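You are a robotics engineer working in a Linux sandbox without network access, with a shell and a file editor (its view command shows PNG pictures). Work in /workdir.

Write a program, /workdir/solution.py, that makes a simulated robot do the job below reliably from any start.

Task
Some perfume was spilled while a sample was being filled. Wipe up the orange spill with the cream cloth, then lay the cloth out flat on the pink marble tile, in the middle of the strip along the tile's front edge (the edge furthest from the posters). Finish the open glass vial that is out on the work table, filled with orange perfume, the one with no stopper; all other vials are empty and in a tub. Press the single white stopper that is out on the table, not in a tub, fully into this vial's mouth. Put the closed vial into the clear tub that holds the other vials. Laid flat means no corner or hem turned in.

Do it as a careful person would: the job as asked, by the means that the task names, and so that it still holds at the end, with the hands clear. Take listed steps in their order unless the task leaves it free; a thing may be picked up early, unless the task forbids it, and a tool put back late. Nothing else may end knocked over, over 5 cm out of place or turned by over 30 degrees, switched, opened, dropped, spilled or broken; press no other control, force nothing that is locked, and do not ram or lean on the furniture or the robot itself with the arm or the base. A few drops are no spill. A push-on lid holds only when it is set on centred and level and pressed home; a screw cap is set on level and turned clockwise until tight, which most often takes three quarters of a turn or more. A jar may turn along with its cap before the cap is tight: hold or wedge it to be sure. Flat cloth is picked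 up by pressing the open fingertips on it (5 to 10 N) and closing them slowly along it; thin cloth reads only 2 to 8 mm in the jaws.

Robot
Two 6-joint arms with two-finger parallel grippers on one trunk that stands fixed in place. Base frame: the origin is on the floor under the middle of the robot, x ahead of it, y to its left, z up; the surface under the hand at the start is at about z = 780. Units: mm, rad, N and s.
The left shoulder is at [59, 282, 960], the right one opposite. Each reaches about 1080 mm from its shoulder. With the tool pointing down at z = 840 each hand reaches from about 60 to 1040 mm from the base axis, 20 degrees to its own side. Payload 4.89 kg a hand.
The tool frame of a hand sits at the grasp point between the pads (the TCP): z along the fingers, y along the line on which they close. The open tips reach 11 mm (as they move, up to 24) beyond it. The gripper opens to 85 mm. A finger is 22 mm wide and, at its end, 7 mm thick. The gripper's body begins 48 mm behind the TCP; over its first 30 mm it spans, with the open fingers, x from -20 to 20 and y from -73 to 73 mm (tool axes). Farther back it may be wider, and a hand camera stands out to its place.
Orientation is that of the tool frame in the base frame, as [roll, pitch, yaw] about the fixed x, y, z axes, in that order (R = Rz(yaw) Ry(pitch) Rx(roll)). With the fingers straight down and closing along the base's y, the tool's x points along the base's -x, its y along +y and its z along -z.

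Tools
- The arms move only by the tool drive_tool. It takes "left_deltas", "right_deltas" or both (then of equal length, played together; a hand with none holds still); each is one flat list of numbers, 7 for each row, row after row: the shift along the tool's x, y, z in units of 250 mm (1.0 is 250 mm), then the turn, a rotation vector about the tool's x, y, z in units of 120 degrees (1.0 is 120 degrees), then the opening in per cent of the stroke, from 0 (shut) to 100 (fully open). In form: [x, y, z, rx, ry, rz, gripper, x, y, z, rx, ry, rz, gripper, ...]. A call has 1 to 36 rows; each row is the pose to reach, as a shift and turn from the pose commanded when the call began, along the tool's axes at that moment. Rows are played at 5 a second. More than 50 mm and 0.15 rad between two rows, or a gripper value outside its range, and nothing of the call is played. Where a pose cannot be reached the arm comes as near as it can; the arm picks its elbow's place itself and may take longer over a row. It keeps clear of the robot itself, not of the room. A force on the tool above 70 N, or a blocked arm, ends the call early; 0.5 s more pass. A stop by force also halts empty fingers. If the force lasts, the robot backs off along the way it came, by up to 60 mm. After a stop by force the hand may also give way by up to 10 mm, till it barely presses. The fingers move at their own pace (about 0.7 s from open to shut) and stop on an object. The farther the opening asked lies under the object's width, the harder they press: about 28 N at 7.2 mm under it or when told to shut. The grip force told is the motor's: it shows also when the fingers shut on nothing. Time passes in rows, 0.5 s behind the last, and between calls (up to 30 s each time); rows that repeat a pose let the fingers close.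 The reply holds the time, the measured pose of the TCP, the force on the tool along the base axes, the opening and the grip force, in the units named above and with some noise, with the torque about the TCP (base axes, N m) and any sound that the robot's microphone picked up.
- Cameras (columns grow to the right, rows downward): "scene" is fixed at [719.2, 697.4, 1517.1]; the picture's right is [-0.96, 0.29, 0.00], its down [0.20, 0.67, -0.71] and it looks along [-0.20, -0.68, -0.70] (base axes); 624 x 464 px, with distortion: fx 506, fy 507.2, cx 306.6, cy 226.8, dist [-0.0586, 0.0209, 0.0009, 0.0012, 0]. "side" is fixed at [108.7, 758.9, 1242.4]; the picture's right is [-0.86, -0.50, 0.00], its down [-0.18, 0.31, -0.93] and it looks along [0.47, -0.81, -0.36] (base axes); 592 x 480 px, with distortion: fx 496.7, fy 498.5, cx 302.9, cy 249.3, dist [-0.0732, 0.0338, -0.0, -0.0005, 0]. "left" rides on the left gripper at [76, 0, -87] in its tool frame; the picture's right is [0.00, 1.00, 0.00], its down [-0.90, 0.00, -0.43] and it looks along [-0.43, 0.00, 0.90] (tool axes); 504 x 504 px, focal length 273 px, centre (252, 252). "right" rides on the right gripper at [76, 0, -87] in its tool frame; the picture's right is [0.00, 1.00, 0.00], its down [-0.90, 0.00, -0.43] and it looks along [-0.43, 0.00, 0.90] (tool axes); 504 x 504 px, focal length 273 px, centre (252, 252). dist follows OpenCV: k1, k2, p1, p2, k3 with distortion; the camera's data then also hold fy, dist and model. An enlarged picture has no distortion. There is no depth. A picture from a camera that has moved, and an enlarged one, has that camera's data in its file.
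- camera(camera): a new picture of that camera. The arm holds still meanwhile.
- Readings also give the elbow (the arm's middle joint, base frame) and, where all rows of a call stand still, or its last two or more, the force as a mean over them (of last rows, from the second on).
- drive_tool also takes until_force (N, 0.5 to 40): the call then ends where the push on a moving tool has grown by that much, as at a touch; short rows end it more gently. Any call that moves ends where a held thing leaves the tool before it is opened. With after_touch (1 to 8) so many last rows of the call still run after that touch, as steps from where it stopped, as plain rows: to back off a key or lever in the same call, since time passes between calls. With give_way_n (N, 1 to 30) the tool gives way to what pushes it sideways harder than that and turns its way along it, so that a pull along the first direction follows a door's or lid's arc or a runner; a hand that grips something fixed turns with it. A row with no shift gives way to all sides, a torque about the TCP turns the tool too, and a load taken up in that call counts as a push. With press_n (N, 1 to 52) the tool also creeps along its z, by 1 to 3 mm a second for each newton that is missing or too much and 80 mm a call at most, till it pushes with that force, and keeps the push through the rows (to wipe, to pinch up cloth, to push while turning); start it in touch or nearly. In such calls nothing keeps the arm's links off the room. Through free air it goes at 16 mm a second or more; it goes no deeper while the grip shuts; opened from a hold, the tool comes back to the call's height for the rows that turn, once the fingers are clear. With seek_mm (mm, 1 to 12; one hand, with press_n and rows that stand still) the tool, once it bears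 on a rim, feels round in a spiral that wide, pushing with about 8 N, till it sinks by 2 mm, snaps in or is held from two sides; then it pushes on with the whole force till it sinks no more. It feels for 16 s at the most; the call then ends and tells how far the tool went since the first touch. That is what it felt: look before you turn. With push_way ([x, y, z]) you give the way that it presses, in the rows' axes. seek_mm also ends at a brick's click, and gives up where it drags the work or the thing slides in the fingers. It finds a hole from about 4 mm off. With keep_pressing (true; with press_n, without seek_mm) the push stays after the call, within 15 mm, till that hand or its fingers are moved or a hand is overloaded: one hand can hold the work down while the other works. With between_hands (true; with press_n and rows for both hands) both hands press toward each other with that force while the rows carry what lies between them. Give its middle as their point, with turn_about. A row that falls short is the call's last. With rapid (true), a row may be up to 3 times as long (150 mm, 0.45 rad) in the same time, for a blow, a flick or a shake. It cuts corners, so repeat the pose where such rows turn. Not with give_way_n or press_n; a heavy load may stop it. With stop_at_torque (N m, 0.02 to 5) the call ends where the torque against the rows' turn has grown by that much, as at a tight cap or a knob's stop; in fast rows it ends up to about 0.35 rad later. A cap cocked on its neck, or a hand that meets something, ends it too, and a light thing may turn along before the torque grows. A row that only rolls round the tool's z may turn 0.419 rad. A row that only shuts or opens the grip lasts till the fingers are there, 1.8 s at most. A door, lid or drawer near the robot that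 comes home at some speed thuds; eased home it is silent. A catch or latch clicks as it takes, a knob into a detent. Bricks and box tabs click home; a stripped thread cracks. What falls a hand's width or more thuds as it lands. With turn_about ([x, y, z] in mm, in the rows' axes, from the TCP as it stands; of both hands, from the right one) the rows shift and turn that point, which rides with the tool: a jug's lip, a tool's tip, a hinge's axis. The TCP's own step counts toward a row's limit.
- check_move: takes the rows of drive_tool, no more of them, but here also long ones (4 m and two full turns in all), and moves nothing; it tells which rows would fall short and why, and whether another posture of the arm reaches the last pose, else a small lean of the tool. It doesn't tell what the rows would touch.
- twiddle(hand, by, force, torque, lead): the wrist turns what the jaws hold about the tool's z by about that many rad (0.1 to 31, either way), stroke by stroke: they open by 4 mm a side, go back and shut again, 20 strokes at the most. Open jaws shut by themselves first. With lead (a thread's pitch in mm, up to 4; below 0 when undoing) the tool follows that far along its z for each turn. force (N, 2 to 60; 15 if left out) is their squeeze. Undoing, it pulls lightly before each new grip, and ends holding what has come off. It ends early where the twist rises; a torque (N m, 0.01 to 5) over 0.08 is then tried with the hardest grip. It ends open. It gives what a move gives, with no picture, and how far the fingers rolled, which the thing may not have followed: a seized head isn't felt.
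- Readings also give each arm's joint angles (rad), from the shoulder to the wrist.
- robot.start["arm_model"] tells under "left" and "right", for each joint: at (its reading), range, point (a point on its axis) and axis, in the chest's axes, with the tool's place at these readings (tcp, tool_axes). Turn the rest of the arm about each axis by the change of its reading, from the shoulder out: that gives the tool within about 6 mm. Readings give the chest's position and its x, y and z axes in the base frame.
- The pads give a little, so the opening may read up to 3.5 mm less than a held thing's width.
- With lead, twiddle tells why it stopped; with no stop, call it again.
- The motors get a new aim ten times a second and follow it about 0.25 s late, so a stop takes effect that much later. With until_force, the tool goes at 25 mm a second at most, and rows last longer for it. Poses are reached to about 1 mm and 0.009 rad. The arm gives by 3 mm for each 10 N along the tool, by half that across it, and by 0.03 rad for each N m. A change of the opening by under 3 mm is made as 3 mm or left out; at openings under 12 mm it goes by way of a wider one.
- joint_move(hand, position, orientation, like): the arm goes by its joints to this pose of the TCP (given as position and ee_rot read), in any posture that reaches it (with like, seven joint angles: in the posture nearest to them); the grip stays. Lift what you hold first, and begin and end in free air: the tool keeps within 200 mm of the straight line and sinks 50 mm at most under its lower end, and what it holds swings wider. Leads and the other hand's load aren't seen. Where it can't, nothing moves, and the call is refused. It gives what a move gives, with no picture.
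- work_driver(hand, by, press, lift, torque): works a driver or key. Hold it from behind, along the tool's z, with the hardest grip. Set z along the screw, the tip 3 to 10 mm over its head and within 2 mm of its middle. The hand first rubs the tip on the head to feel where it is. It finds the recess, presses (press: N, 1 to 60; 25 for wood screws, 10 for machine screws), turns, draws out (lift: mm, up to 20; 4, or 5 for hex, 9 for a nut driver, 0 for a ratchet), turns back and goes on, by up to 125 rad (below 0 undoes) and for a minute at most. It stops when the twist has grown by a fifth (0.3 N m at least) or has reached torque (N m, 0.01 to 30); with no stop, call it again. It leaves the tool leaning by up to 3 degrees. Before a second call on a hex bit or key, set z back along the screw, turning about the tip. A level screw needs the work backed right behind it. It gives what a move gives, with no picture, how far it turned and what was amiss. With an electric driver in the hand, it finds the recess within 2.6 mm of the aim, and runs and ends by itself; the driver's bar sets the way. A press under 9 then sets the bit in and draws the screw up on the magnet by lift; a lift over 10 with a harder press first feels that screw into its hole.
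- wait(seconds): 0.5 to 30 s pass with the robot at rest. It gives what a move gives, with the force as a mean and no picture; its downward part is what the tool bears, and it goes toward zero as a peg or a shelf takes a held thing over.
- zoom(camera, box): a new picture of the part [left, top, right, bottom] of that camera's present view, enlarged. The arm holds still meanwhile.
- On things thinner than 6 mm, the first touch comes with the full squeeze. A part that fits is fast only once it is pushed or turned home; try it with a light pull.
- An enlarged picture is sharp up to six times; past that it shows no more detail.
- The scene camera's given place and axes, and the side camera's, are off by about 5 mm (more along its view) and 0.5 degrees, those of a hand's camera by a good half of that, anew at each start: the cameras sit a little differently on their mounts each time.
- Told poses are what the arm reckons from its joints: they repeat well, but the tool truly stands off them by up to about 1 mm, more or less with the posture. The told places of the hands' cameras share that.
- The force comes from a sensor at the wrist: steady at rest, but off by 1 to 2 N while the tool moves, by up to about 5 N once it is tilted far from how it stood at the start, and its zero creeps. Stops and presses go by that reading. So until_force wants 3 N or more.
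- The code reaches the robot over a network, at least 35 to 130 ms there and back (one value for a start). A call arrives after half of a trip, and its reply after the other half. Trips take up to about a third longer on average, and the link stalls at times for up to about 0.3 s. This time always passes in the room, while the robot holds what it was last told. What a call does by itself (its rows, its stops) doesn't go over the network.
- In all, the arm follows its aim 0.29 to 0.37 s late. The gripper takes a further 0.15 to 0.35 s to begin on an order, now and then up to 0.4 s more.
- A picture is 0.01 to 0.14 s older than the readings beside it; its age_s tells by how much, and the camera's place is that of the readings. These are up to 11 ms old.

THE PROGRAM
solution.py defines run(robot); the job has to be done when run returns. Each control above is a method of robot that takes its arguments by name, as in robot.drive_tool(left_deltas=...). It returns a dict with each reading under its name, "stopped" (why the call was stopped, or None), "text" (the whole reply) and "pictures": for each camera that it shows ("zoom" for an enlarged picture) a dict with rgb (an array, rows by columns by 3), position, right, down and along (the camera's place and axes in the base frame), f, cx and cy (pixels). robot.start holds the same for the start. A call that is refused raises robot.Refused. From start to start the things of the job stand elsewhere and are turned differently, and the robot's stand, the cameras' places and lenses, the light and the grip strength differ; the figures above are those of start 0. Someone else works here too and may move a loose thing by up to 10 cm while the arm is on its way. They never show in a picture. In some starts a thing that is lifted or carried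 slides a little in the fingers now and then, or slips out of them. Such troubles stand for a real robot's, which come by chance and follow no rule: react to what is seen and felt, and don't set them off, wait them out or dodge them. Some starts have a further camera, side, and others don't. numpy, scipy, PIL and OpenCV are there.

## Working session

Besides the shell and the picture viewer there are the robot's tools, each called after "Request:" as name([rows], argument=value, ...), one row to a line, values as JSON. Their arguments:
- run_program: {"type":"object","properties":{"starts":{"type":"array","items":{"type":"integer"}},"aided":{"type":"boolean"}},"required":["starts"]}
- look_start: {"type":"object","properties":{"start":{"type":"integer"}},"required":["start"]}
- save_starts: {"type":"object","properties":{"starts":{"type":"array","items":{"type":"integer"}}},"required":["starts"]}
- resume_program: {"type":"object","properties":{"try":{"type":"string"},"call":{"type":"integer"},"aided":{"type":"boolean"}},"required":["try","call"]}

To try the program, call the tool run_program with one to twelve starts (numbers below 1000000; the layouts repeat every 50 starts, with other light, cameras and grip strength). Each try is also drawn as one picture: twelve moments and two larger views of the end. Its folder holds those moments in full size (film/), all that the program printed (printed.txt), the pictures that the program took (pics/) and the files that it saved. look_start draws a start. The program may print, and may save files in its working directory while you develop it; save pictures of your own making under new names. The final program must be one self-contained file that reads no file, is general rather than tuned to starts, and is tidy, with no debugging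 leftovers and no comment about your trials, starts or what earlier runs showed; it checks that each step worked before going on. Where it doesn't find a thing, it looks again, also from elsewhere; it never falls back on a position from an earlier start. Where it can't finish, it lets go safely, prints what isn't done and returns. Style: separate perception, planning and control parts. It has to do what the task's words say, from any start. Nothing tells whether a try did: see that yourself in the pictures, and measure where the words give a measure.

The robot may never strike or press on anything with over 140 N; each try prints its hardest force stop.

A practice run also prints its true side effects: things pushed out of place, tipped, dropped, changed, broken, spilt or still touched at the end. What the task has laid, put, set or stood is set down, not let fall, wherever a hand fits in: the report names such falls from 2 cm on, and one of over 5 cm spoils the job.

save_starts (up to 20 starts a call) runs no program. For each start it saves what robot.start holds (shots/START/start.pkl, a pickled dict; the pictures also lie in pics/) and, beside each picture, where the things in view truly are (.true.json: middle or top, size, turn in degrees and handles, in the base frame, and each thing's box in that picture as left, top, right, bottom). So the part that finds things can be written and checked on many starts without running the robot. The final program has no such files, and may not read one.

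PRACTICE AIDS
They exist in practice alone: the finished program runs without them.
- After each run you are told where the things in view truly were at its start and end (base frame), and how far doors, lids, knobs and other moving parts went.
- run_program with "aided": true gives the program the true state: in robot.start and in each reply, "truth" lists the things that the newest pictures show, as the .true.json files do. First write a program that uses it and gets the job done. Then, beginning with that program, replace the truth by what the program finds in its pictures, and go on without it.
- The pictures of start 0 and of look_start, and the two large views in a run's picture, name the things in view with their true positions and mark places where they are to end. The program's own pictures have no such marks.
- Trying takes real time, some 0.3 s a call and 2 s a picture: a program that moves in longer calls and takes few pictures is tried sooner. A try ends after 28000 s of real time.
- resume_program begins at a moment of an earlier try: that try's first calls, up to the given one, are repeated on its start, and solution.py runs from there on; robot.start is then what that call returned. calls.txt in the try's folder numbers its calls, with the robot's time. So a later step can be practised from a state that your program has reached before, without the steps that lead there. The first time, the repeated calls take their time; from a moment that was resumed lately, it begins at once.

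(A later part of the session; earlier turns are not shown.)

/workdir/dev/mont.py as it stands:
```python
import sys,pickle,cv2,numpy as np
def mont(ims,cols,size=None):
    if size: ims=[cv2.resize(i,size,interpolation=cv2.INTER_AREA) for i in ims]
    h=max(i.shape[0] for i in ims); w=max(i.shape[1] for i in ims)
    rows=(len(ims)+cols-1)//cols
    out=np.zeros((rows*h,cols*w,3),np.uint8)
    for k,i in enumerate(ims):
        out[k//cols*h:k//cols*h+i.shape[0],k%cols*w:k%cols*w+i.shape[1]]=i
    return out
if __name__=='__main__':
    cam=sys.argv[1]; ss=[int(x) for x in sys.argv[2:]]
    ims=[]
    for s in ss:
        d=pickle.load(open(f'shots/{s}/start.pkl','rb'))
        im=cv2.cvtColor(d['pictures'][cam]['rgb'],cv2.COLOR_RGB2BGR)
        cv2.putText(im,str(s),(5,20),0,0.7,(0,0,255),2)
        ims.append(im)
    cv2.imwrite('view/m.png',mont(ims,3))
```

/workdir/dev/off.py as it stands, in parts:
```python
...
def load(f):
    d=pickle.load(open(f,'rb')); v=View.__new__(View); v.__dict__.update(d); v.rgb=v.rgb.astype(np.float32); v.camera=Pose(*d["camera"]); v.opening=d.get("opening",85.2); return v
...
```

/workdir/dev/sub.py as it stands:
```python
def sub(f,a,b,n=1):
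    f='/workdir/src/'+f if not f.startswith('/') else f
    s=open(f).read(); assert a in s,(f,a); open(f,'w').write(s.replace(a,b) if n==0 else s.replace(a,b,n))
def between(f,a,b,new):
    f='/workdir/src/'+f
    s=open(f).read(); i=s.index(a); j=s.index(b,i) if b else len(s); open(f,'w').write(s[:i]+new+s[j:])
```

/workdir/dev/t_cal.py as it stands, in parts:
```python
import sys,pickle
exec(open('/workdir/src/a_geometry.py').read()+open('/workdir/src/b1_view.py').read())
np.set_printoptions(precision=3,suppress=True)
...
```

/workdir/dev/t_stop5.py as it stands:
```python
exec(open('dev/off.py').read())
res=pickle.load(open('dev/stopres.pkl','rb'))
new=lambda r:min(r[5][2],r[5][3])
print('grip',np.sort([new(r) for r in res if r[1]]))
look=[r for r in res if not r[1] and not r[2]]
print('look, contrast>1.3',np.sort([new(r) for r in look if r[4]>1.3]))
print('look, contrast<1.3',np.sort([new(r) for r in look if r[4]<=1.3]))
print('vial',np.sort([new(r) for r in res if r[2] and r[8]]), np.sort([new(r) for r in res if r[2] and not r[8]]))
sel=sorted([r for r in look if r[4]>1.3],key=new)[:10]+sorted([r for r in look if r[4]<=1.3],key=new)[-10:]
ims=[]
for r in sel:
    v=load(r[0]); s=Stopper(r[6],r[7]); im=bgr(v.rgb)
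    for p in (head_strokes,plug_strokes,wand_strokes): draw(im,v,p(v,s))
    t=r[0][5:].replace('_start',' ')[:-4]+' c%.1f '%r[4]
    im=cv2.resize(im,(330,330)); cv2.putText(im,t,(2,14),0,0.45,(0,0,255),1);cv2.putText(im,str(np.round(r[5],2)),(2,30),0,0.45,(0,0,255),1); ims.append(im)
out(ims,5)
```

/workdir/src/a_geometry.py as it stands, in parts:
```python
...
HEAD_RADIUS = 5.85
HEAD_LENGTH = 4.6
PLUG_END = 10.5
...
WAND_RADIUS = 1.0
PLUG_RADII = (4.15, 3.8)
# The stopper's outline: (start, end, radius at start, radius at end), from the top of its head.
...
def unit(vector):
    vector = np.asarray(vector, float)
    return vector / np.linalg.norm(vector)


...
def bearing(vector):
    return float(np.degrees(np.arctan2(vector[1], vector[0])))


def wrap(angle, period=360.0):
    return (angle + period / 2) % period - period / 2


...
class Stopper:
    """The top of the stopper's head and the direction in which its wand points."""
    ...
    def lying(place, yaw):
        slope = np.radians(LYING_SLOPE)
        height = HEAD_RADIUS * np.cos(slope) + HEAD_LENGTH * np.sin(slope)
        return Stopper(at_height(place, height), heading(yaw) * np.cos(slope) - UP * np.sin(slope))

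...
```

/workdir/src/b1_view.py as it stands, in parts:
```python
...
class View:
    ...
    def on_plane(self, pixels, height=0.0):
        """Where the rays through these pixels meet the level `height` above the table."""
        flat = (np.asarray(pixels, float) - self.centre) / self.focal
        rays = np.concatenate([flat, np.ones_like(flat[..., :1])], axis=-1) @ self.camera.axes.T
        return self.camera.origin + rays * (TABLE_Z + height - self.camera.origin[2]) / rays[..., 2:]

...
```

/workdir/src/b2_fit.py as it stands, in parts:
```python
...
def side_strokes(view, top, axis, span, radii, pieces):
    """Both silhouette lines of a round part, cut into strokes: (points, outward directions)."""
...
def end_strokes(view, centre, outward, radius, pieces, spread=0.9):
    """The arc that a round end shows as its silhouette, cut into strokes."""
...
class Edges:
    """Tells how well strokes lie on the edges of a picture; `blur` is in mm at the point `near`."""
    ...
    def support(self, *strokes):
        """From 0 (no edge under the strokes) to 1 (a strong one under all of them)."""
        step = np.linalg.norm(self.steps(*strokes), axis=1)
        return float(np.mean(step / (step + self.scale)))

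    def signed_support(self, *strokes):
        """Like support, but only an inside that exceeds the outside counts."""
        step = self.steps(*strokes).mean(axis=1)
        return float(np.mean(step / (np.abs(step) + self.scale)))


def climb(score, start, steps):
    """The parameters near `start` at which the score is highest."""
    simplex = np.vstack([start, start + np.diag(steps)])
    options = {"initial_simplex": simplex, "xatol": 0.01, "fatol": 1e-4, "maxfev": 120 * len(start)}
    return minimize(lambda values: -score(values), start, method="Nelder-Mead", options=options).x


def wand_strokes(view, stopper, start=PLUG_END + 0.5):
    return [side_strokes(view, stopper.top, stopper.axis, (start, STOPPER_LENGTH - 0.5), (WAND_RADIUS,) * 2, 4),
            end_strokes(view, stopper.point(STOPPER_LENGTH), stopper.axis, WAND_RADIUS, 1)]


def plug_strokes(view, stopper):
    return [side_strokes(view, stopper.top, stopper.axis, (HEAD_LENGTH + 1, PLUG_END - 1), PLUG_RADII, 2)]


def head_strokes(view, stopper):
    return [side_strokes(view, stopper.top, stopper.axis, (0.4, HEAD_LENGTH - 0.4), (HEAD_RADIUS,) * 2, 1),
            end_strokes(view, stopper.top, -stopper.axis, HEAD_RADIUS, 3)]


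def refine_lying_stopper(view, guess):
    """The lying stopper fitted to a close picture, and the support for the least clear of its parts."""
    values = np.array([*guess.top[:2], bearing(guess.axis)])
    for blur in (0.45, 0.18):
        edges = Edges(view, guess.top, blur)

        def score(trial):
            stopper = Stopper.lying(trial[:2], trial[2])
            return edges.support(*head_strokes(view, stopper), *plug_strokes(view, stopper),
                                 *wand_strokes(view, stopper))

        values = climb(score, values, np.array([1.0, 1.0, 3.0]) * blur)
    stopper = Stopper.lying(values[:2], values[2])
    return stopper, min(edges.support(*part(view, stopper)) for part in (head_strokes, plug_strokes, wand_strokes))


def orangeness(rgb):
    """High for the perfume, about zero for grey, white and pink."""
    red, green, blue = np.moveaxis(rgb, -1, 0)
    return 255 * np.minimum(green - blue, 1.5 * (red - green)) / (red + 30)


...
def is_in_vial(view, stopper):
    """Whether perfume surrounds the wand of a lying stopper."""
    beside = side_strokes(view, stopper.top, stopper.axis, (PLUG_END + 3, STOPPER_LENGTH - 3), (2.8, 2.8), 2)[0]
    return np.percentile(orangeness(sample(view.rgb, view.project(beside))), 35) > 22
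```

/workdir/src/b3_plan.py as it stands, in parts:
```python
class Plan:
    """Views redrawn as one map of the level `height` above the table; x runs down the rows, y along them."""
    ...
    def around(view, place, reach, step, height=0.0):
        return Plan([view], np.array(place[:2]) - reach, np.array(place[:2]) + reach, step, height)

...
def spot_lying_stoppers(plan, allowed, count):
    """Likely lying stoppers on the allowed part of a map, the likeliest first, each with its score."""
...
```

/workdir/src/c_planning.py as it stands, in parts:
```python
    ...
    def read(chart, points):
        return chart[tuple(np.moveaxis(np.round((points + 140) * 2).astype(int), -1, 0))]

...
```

View /workdir/view/m.jpg

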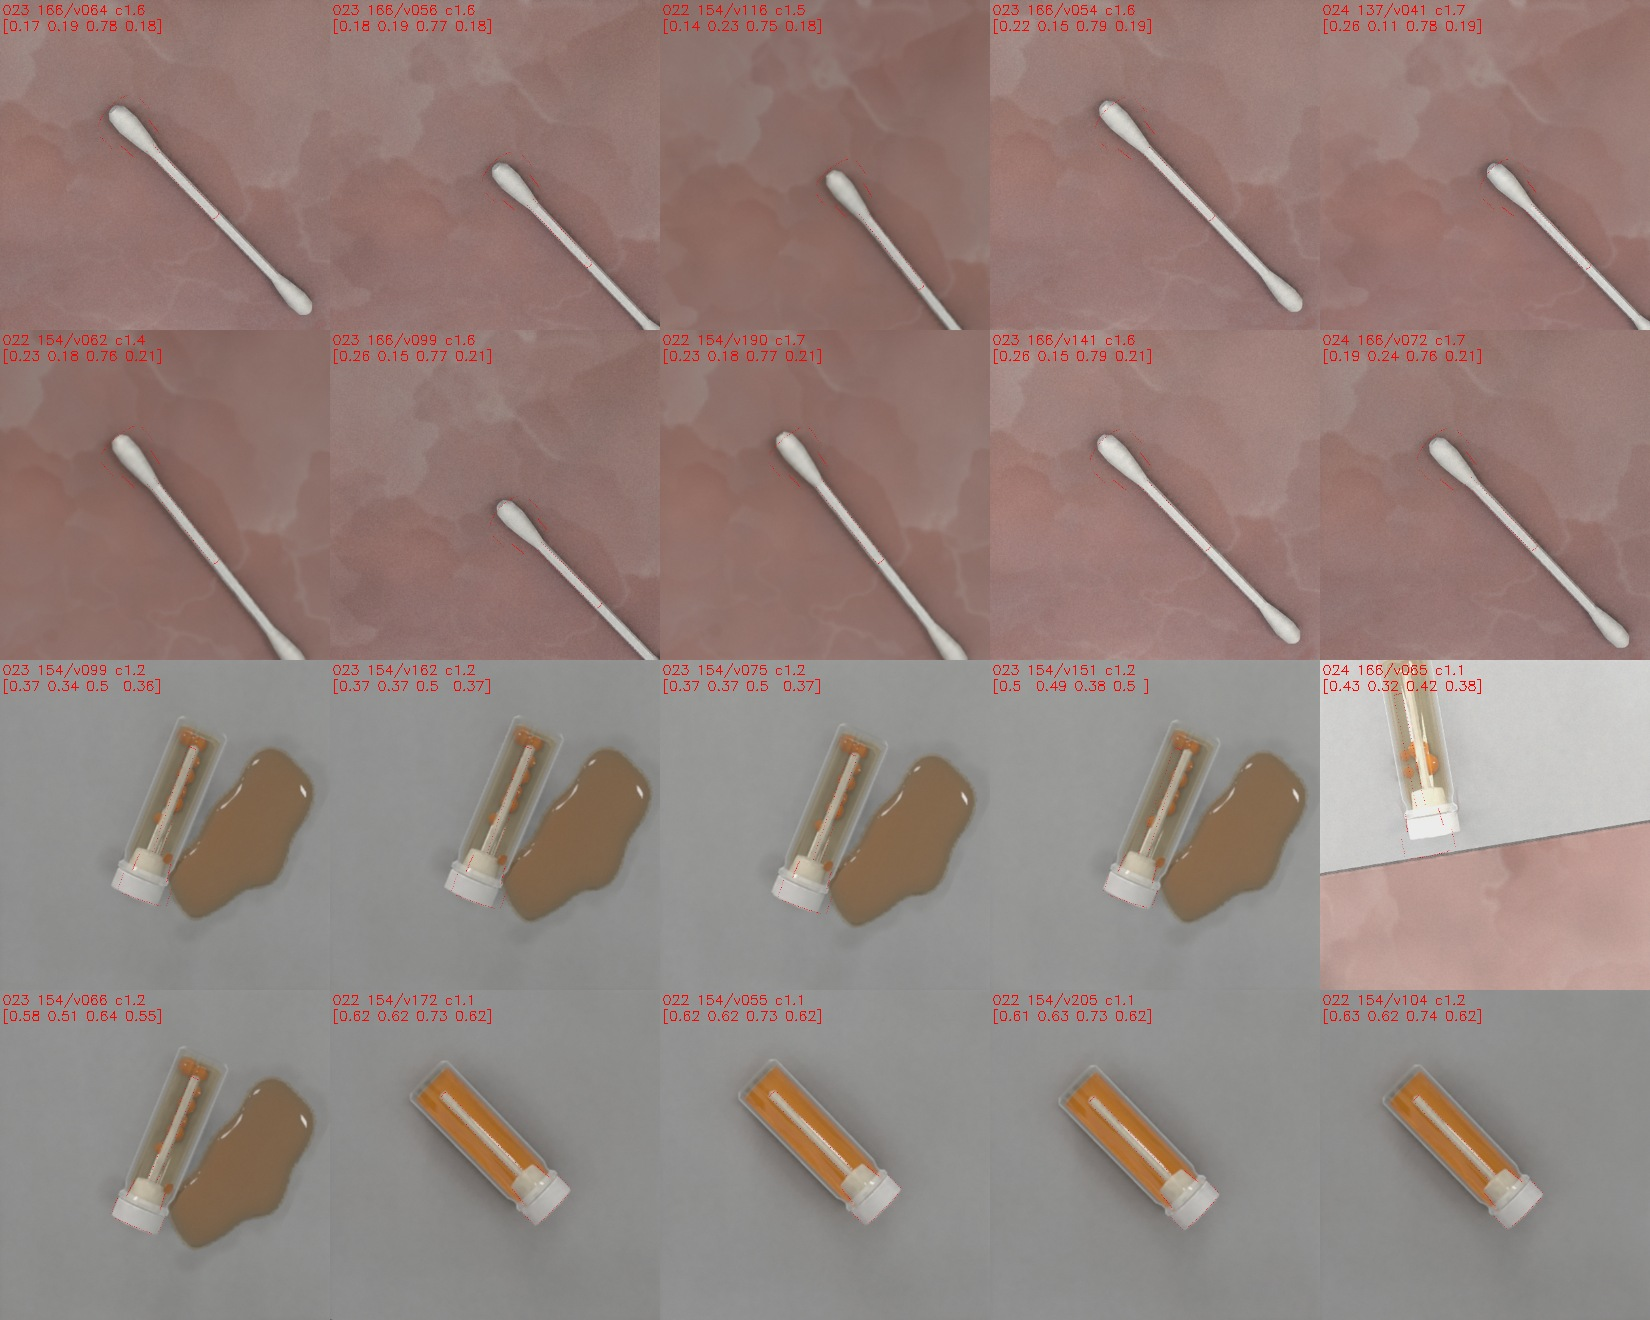

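```bash
cd /workdir; sed -i 's/^sel=.*/sel=sorted([r for r in look if r[4]>1.3 and 0.345<new(r)<0.5],key=new)[-20:]/' dev/t_stop5.py; python3 dev/t_stop5.py >/dev/null
```

```text
(no output)
```

View /workdir/view/m.jpg

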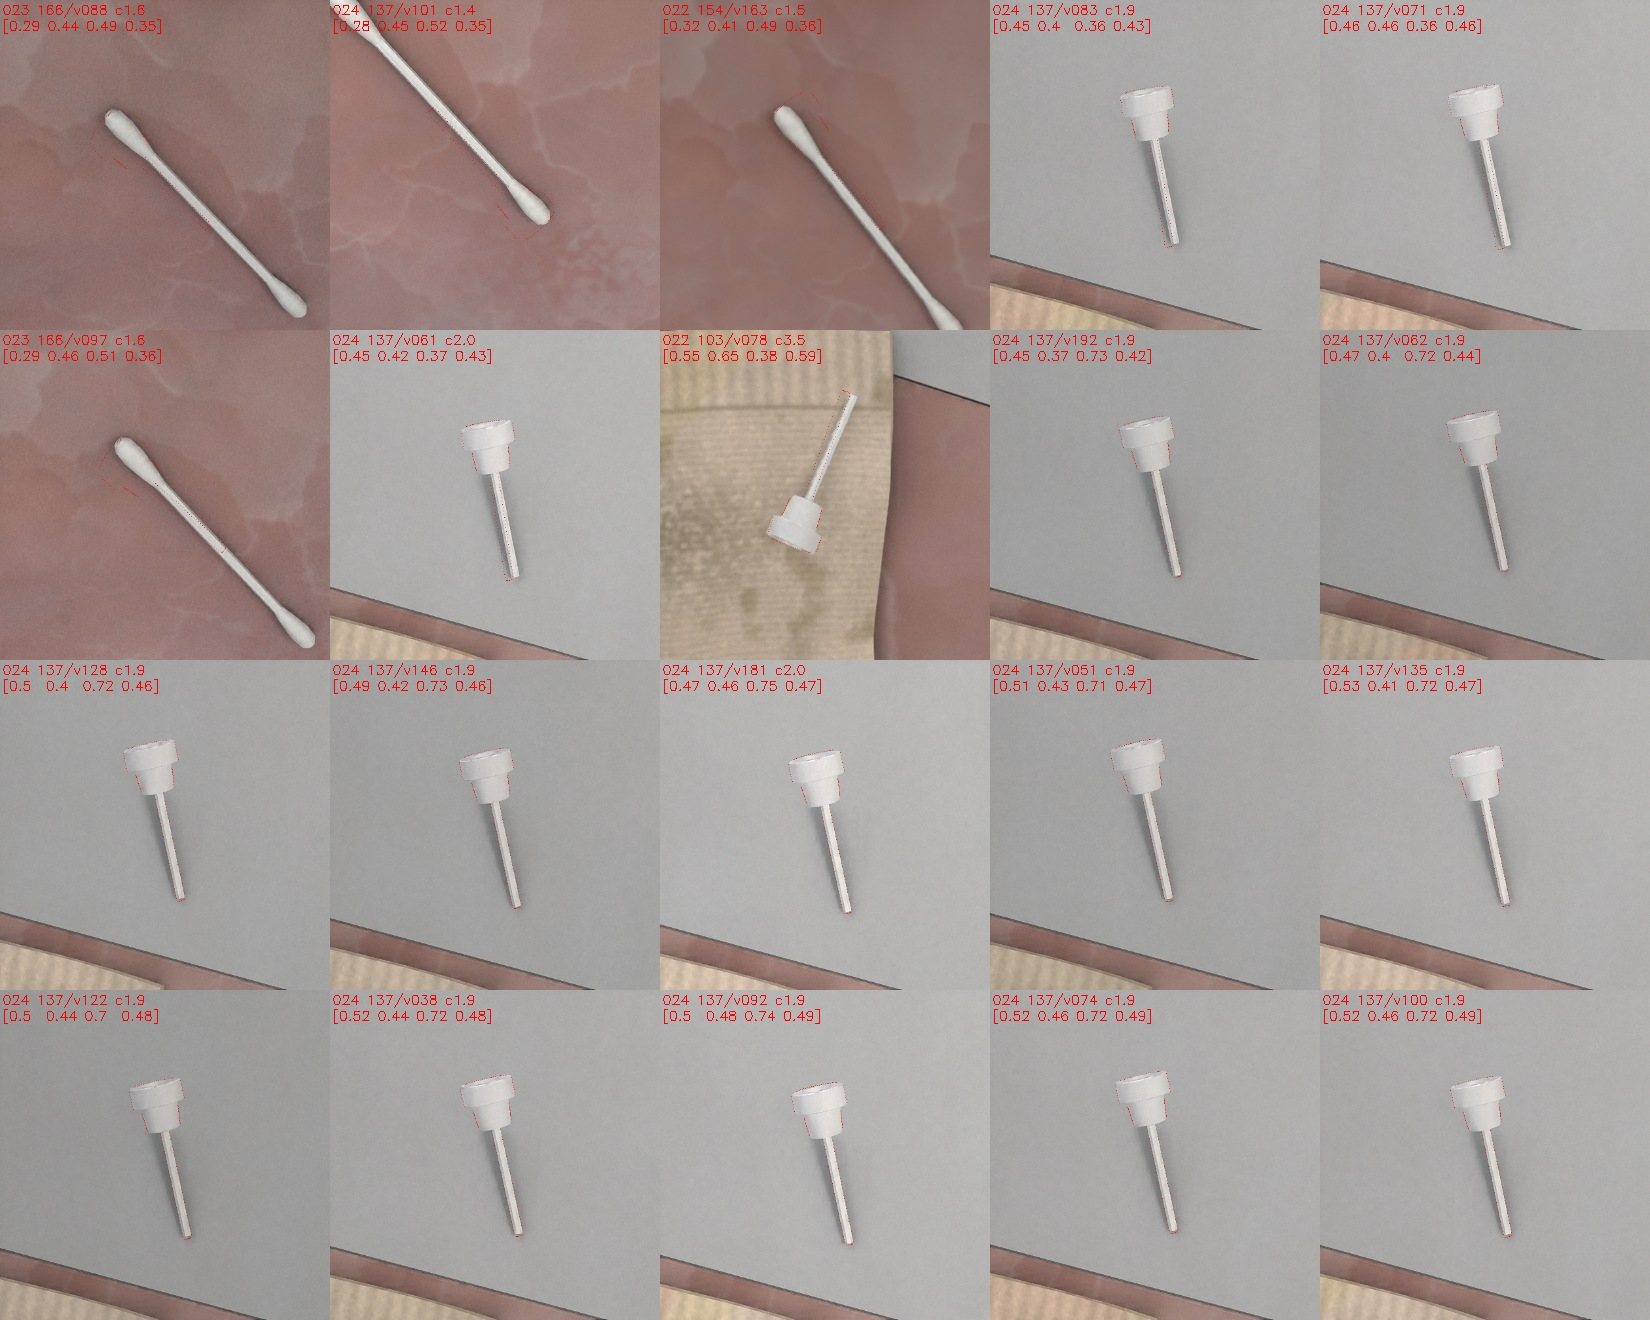

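```bash
cd /workdir; cat > dev/ed1.py <<'EOF'
exec(open('dev/sub.py').read())
between('src/b2_fit.py','def plug_strokes(view, stopper):','def orangeness(rgb):','''def head_strokes(view, stopper):
    return [side_strokes(view, stopper.top, stopper.axis, (0.4, HEAD_LENGTH - 0.4), (HEAD_RADIUS,) * 2, 1),
            side_strokes(view, stopper.top, stopper.axis, (HEAD_LENGTH + 1, PLUG_END - 1), PLUG_RADII, 2),
            end_strokes(view, stopper.top, -stopper.axis, HEAD_RADIUS, 3)]


def refine_lying_stopper(view, guess):
    """The lying stopper fitted to a close picture, and the support for its head or its wand, whichever is less."""
    def supports(trial):
        stopper = Stopper.lying(trial[:2], trial[2])
        return edges.support(*head_strokes(view, stopper)), edges.signed_support(*wand_strokes(view, stopper))

    def score(trial):
        return sum(supports(trial))

    fits = [np.array([*guess.top[:2], bearing(guess.axis) + turn]) for turn in (-3, 3)]
    for blur in (0.45, 0.18):
        edges = Edges(view, guess.top, blur)
        fits = [climb(score, fit, np.array([1.0, 1.0, 3.0]) * blur) for fit in fits]
    best = max(fits, key=score)
    return Stopper.lying(best[:2], best[2]), min(supports(best))


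''')
sub('src/a_geometry.py','PLUG_RADII = (4.15, 3.8)','PLUG_RADII = (4.1, 3.65)')
EOF
cat dev/sub.py; cp -r src /tmp/src_bak; python3 dev/ed1.py; sed -n '/^def wand_strokes/,/^def perfume_strokes/p' src/b2_fit.py
cat > dev/t_stop4.py <<'EOF'
exec(open('dev/off.py').read())
from multiprocessing import Pool
rows=pickle.load(open('dev/stoprows.pkl','rb'))
def job(r):
    f,top,ax,sup,grip,vial=r
    v=load(f); g=Stopper(np.array(top),unit(ax)); c=None
    if not grip:
        plan = Plan.around(v, v.on_plane(np.array(v.rgb.shape[1::-1])/2,3.5), 36, 0.6, height=3.5)
        k=spot_lying_stoppers(plan, plan.seen, 1)
        if not k: return None
        g,c=k[0]
    s,p=refine_lying_stopper(v,g)
    e=Edges(v,s.top,0.18)
    return f,grip,vial,sup,c,[p,p,e.signed_support(*wand_strokes(v,s)),e.support(*head_strokes(v,s))],s.top,s.axis,is_in_vial(v,s),np.array(top),np.array(ax)
import random
random.seed(1)
sel=[r for r in rows if r[4] or 0.27<r[3]<0.5 or random.random()<0.25]
with Pool(2) as P: res=[x for x in P.map(job,sel,4) if x]
pickle.dump(res,open('dev/stopres.pkl','wb'))
d=np.array([np.r_[r[6]-r[9],wrap(bearing(r[7])-bearing(r[10]))] for r in res if r[1] and r[3]>0.3]); print(d.mean(0),d.std(0),abs(d).max(0))
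EOF
time OMP_NUM_THREADS=1 python3 dev/t_stop4.py; sed -i 's/(head_strokes,plug_strokes,wand_strokes)/(head_strokes,wand_strokes)/; s/0.345<new(r)<0.5/0.3<new(r)<0.47/' dev/t_stop5.py; python3 dev/t_stop5.py
```

```text
def sub(f,a,b,n=1):
    f='/workdir/src/'+f if not f.startswith('/') else f
    s=open(f).read(); assert a in s,(f,a); open(f,'w').write(s.replace(a,b) if n==0 else s.replace(a,b,n))
def between(f,a,b,new):
    f='/workdir/src/'+f
    s=open(f).read(); i=s.index(a); j=s.index(b,i) if b else len(s); open(f,'w').write(s[:i]+new+s[j:])
def wand_strokes(view, stopper, start=PLUG_END + 0.5):
    return [side_strokes(view, stopper.top, stopper.axis, (start, STOPPER_LENGTH - 0.5), (WAND_RADIUS,) * 2, 4),
            end_strokes(view, stopper.point(STOPPER_LENGTH), stopper.axis, WAND_RADIUS, 1)]


def plug_strokes(view, stopper):
    return [side_strokes(view, stopper.top, stopper.axis, (HEAD_LENGTH + 1, PLUG_END - 1), PLUG_RADII, 2)]


def head_strokes(view, stopper):
    return [side_strokes(view, stopper.top, stopper.axis, (0.4, HEAD_LENGTH - 0.4), (HEAD_RADIUS,) * 2, 1),
            end_strokes(view, stopper.top, -stopper.axis, HEAD_RADIUS, 3)]


def refine_lying_stopper(view, guess):
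    """The lying stopper fitted to a close picture, and the support for the least clear of its parts."""
    values = np.array([*guess.top[:2], bearing(guess.axis)])
    for blur in (0.45, 0.18):
        edges = Edges(view, guess.top, blur)

        def score(trial):
            stopper = Stopper.lying(trial[:2], trial[2])
            return edges.support(*head_strokes(view, stopper), *plug_strokes(view, stopper),
                                 *wand_strokes(view, stopper))

        values = climb(score, values, np.array([1.0, 1.0, 3.0]) * blur)
    stopper = Stopper.lying(values[:2], values[2])
    return stopper, min(edges.support(*part(view, stopper)) for part in (head_strokes, plug_strokes, wand_strokes))


def orangeness(rgb):
    """High for the perfume, about zero for grey, white and pink."""
    red, green, blue = np.moveaxis(rgb, -1, 0)
    return 255 * np.minimum(green - blue, 1.5 * (red - green)) / (red + 30)


def perfume_strokes(view, place):
[-0.    0.    0.    0.06] [0.01 0.02 0.   0.25] [0.09 0.2  0.   1.33]
grip [-0.28 -0.27 -0.22 -0.22  0.32  0.35  0.36  0.37  0.38  0.4   0.4   0.4
  0.41  0.42  0.44  0.44  0.45  0.46  0.48  0.48  0.49  0.5   0.5   0.51
  0.51  0.52  0.52  0.52  0.52  0.53  0.53  0.53  0.54  0.54  0.54  0.54
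  0.54  0.54  0.55  0.55  0.55  0.55  0.55  0.55  0.55  0.55  0.56  0.56
  0.56  0.56  0.56  0.56  0.57  0.57  0.57  0.57  0.57  0.58  0.58  0.58
  0.58  0.58  0.58  0.58  0.58  0.59  0.59  0.59  0.59  0.59  0.6   0.61
  0.61  0.61  0.62  0.62  0.62  0.67]
look, contrast>1.3 [-0.21 -0.21 -0.11 -0.1  -0.09  0.02  0.04  0.05  0.05  0.05  0.05  0.06
  0.06  0.06  0.06  0.06  0.06  0.06  0.06  0.07  0.07  0.07  0.07  0.07
  0.07  0.08  0.1   0.12  0.13  0.13  0.13  0.13  0.13  0.13  0.13  0.14
  0.14  0.14  0.14  0.15  0.15  0.15  0.15  0.15  0.15  0.15  0.16  0.16
  0.16  0.16  0.16  0.16  0.16  0.16  0.17  0.17  0.18  0.19  0.2   0.2
  0.21  0.21  0.21  0.21  0.21  0.21  0.22  0.22  0.23  0.23  0.24  0.25
  0.25  0.25  0.26  0.26  0.26  0.27  0.27  0.27  0.28  0.29  0.29  0.29
  0.45  0.45  0.45  0.46  0.47  0.47  0.47  0.47  0.48  0.48  0.49  0.49
  0.49  0.49  0.5   0.5   0.5   0.5   0.51  0.51  0.52  0.52  0.52  0.52
  0.53  0.53  0.53  0.53  0.53  0.54  0.54  0.54  0.54  0.54  0.55  0.55
  0.55  0.55  0.55  0.55  0.55  0.55  0.55  0.55  0.55  0.56  0.56  0.56
  0.56  0.56  0.56  0.57  0.57  0.57  0.57  0.57  0.57  0.58  0.58  0.58
  0.58  0.58  0.59  0.59  0.59  0.59  0.59  0.6   0.6   0.6   0.61  0.61
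  0.61  0.61  0.62  0.62  0.62  0.62  0.63  0.65  0.66]
look, contrast<1.3 [-0.01 -0.    0.03  0.03  0.04  0.04  0.05  0.06  0.06  0.06  0.07  0.07
  0.07  0.07  0.07  0.07  0.08  0.08  0.09  0.12  0.14  0.14  0.14  0.15
  0.15  0.15  0.15  0.15  0.16  0.16  0.16  0.16  0.16  0.16  0.16  0.16
  0.16  0.17  0.19  0.24  0.35  0.35  0.35  0.38  0.41  0.5   0.52  0.57
  0.57  0.58  0.58]
vial [0.42 0.48 0.53 0.53 0.55 0.55 0.56 0.56 0.56 0.57 0.59] [-0.1  -0.08 -0.06 -0.03 -0.01 -0.01 -0.01 -0.    0.    0.01  0.01  0.01
  0.01  0.01  0.01  0.01  0.01  0.01  0.01  0.01  0.01  0.01  0.01  0.02
  0.02  0.02  0.02  0.02  0.02  0.03  0.03  0.03  0.04  0.04  0.04  0.04
  0.04  0.04  0.05  0.05  0.05  0.05  0.05  0.05  0.05  0.05  0.06  0.06
  0.06  0.06  0.06  0.06  0.06  0.07  0.07  0.07  0.08  0.08  0.08  0.09
  0.09  0.09  0.1   0.1   0.1   0.12  0.12  0.13  0.15  0.3   0.48  0.53]Traceback (most recent call last):
  File "/workdir/dev/ed1.py", line 2, in <module>
    between('src/b2_fit.py','def plug_strokes(view, stopper):','def orangeness(rgb):','''def head_strokes(view, stopper):
    ~~~~~~~^^^^^^^^^^^^^^^^^^^^^^^^^^^^^^^^^^^^^^^^^^^^^^^^^^^^^^^^^^^^^^^^^^^^^^^^^^^^^^^^^^^^^^^^^^^^^^^^^^^^^^^^^^^^^^
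        return [side_strokes(view, stopper.top, stopper.axis, (0.4, HEAD_LENGTH - 0.4), (HEAD_RADIUS,) * 2, 1),
        ^^^^^^^^^^^^^^^^^^^^^^^^^^^^^^^^^^^^^^^^^^^^^^^^^^^^^^^^^^^^^^^^^^^^^^^^^^^^^^^^^^^^^^^^^^^^^^^^^^^^^^^
    ...<20 lines>...
    
    
    ''')
    ^^^^
  File "<string>", line 6, in between
FileNotFoundError: [Errno 2] No such file or directory: '/workdir/src/src/b2_fit.py'

real	0m50.793s
user	1m36.946s
sys	0m3.397s
```

View /workdir/view/m.jpg

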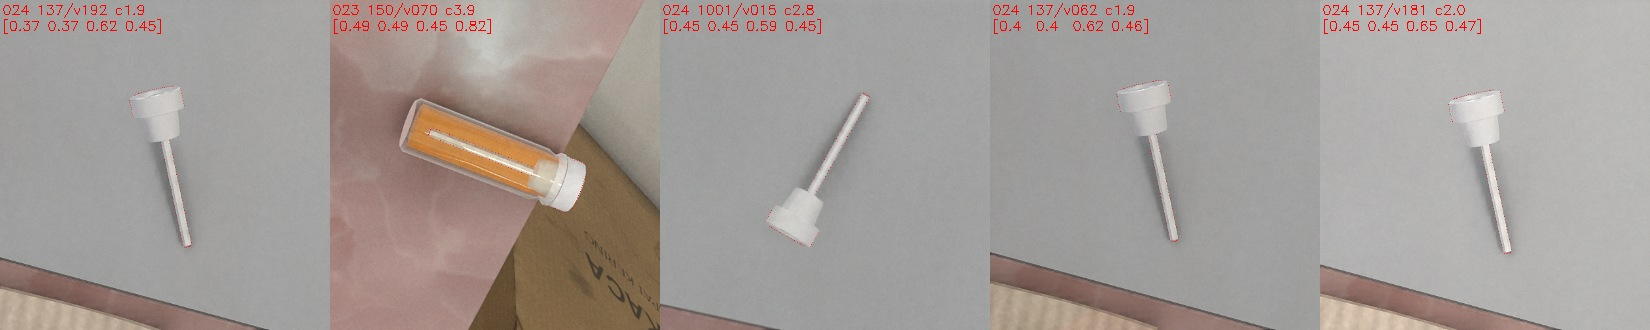

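```bash
cd /workdir; sed -i "s#'src/#'#g" dev/ed1.py; python3 dev/ed1.py; time OMP_NUM_THREADS=1 python3 dev/t_stop4.py; sed -i 's/0.3<new(r)<0.47/0.27<new(r)<0.47/' dev/t_stop5.py; python3 dev/t_stop5.py
```

```text
[-0.02 -0.    0.    0.03] [0.09 0.05 0.   0.22] [0.51 0.3  0.   0.5 ]
grip [0.39 0.4  0.42 0.43 0.44 0.44 0.45 0.47 0.49 0.49 0.5  0.5  0.5  0.51
 0.51 0.52 0.52 0.52 0.52 0.52 0.53 0.53 0.53 0.53 0.53 0.54 0.54 0.54
 0.54 0.54 0.55 0.55 0.55 0.55 0.55 0.55 0.55 0.55 0.55 0.55 0.56 0.56
 0.56 0.56 0.56 0.56 0.57 0.57 0.57 0.57 0.58 0.58 0.58 0.58 0.58 0.58
 0.58 0.58 0.58 0.58 0.59 0.59 0.59 0.59 0.59 0.59 0.59 0.6  0.6  0.6
 0.61 0.61 0.61 0.61 0.61 0.62 0.62 0.62]
look, contrast>1.3 [0.11 0.12 0.12 0.12 0.12 0.12 0.13 0.14 0.15 0.16 0.16 0.16 0.16 0.17
 0.17 0.17 0.17 0.18 0.18 0.18 0.19 0.19 0.19 0.19 0.19 0.19 0.19 0.2
 0.2  0.2  0.2  0.2  0.21 0.21 0.21 0.21 0.21 0.21 0.21 0.21 0.21 0.21
 0.21 0.21 0.21 0.21 0.21 0.21 0.22 0.22 0.22 0.22 0.22 0.22 0.22 0.22
 0.22 0.22 0.22 0.23 0.23 0.23 0.23 0.23 0.23 0.23 0.23 0.24 0.24 0.24
 0.24 0.24 0.25 0.25 0.25 0.25 0.26 0.29 0.43 0.44 0.44 0.45 0.45 0.45
 0.46 0.46 0.46 0.46 0.46 0.47 0.47 0.47 0.47 0.49 0.49 0.5  0.52 0.52
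 0.52 0.53 0.53 0.53 0.53 0.53 0.54 0.54 0.54 0.54 0.54 0.55 0.55 0.55
 0.55 0.56 0.56 0.56 0.57 0.57 0.57 0.57 0.57 0.57 0.58 0.58 0.58 0.58
 0.58 0.59 0.59 0.59 0.59 0.59 0.59 0.59 0.59 0.59 0.6  0.6  0.6  0.6
 0.6  0.61 0.61 0.61 0.61 0.61 0.61 0.61 0.61 0.62 0.62 0.62 0.62 0.62
 0.62 0.62 0.63 0.64 0.64 0.64 0.65 0.65 0.66 0.66 0.67]
look, contrast<1.3 [0.04 0.04 0.04 0.05 0.08 0.11 0.12 0.13 0.13 0.13 0.13 0.14 0.15 0.15
 0.16 0.16 0.16 0.17 0.17 0.17 0.17 0.18 0.18 0.18 0.18 0.18 0.18 0.18
 0.18 0.18 0.19 0.19 0.19 0.19 0.2  0.2  0.21 0.22 0.22 0.33 0.34 0.5
 0.51 0.51 0.52 0.52 0.52 0.57 0.58 0.58 0.58]
vial [0.12 0.48 0.53 0.53 0.54 0.55 0.55 0.56 0.56 0.56 0.58 0.59] [0.01 0.01 0.01 0.01 0.01 0.01 0.02 0.02 0.02 0.02 0.02 0.02 0.03 0.03
 0.03 0.03 0.03 0.03 0.03 0.03 0.03 0.04 0.04 0.05 0.05 0.06 0.06 0.06
 0.08 0.08 0.09 0.1  0.1  0.11 0.11 0.11 0.11 0.11 0.11 0.11 0.11 0.12
 0.12 0.12 0.12 0.13 0.13 0.14 0.14 0.14 0.14 0.14 0.14 0.14 0.14 0.14
 0.14 0.15 0.15 0.15 0.15 0.16 0.16 0.17 0.17 0.19 0.19 0.2  0.24 0.49
 0.53]
real	1m6.172s
user	2m7.090s
sys	0m3.516s
```

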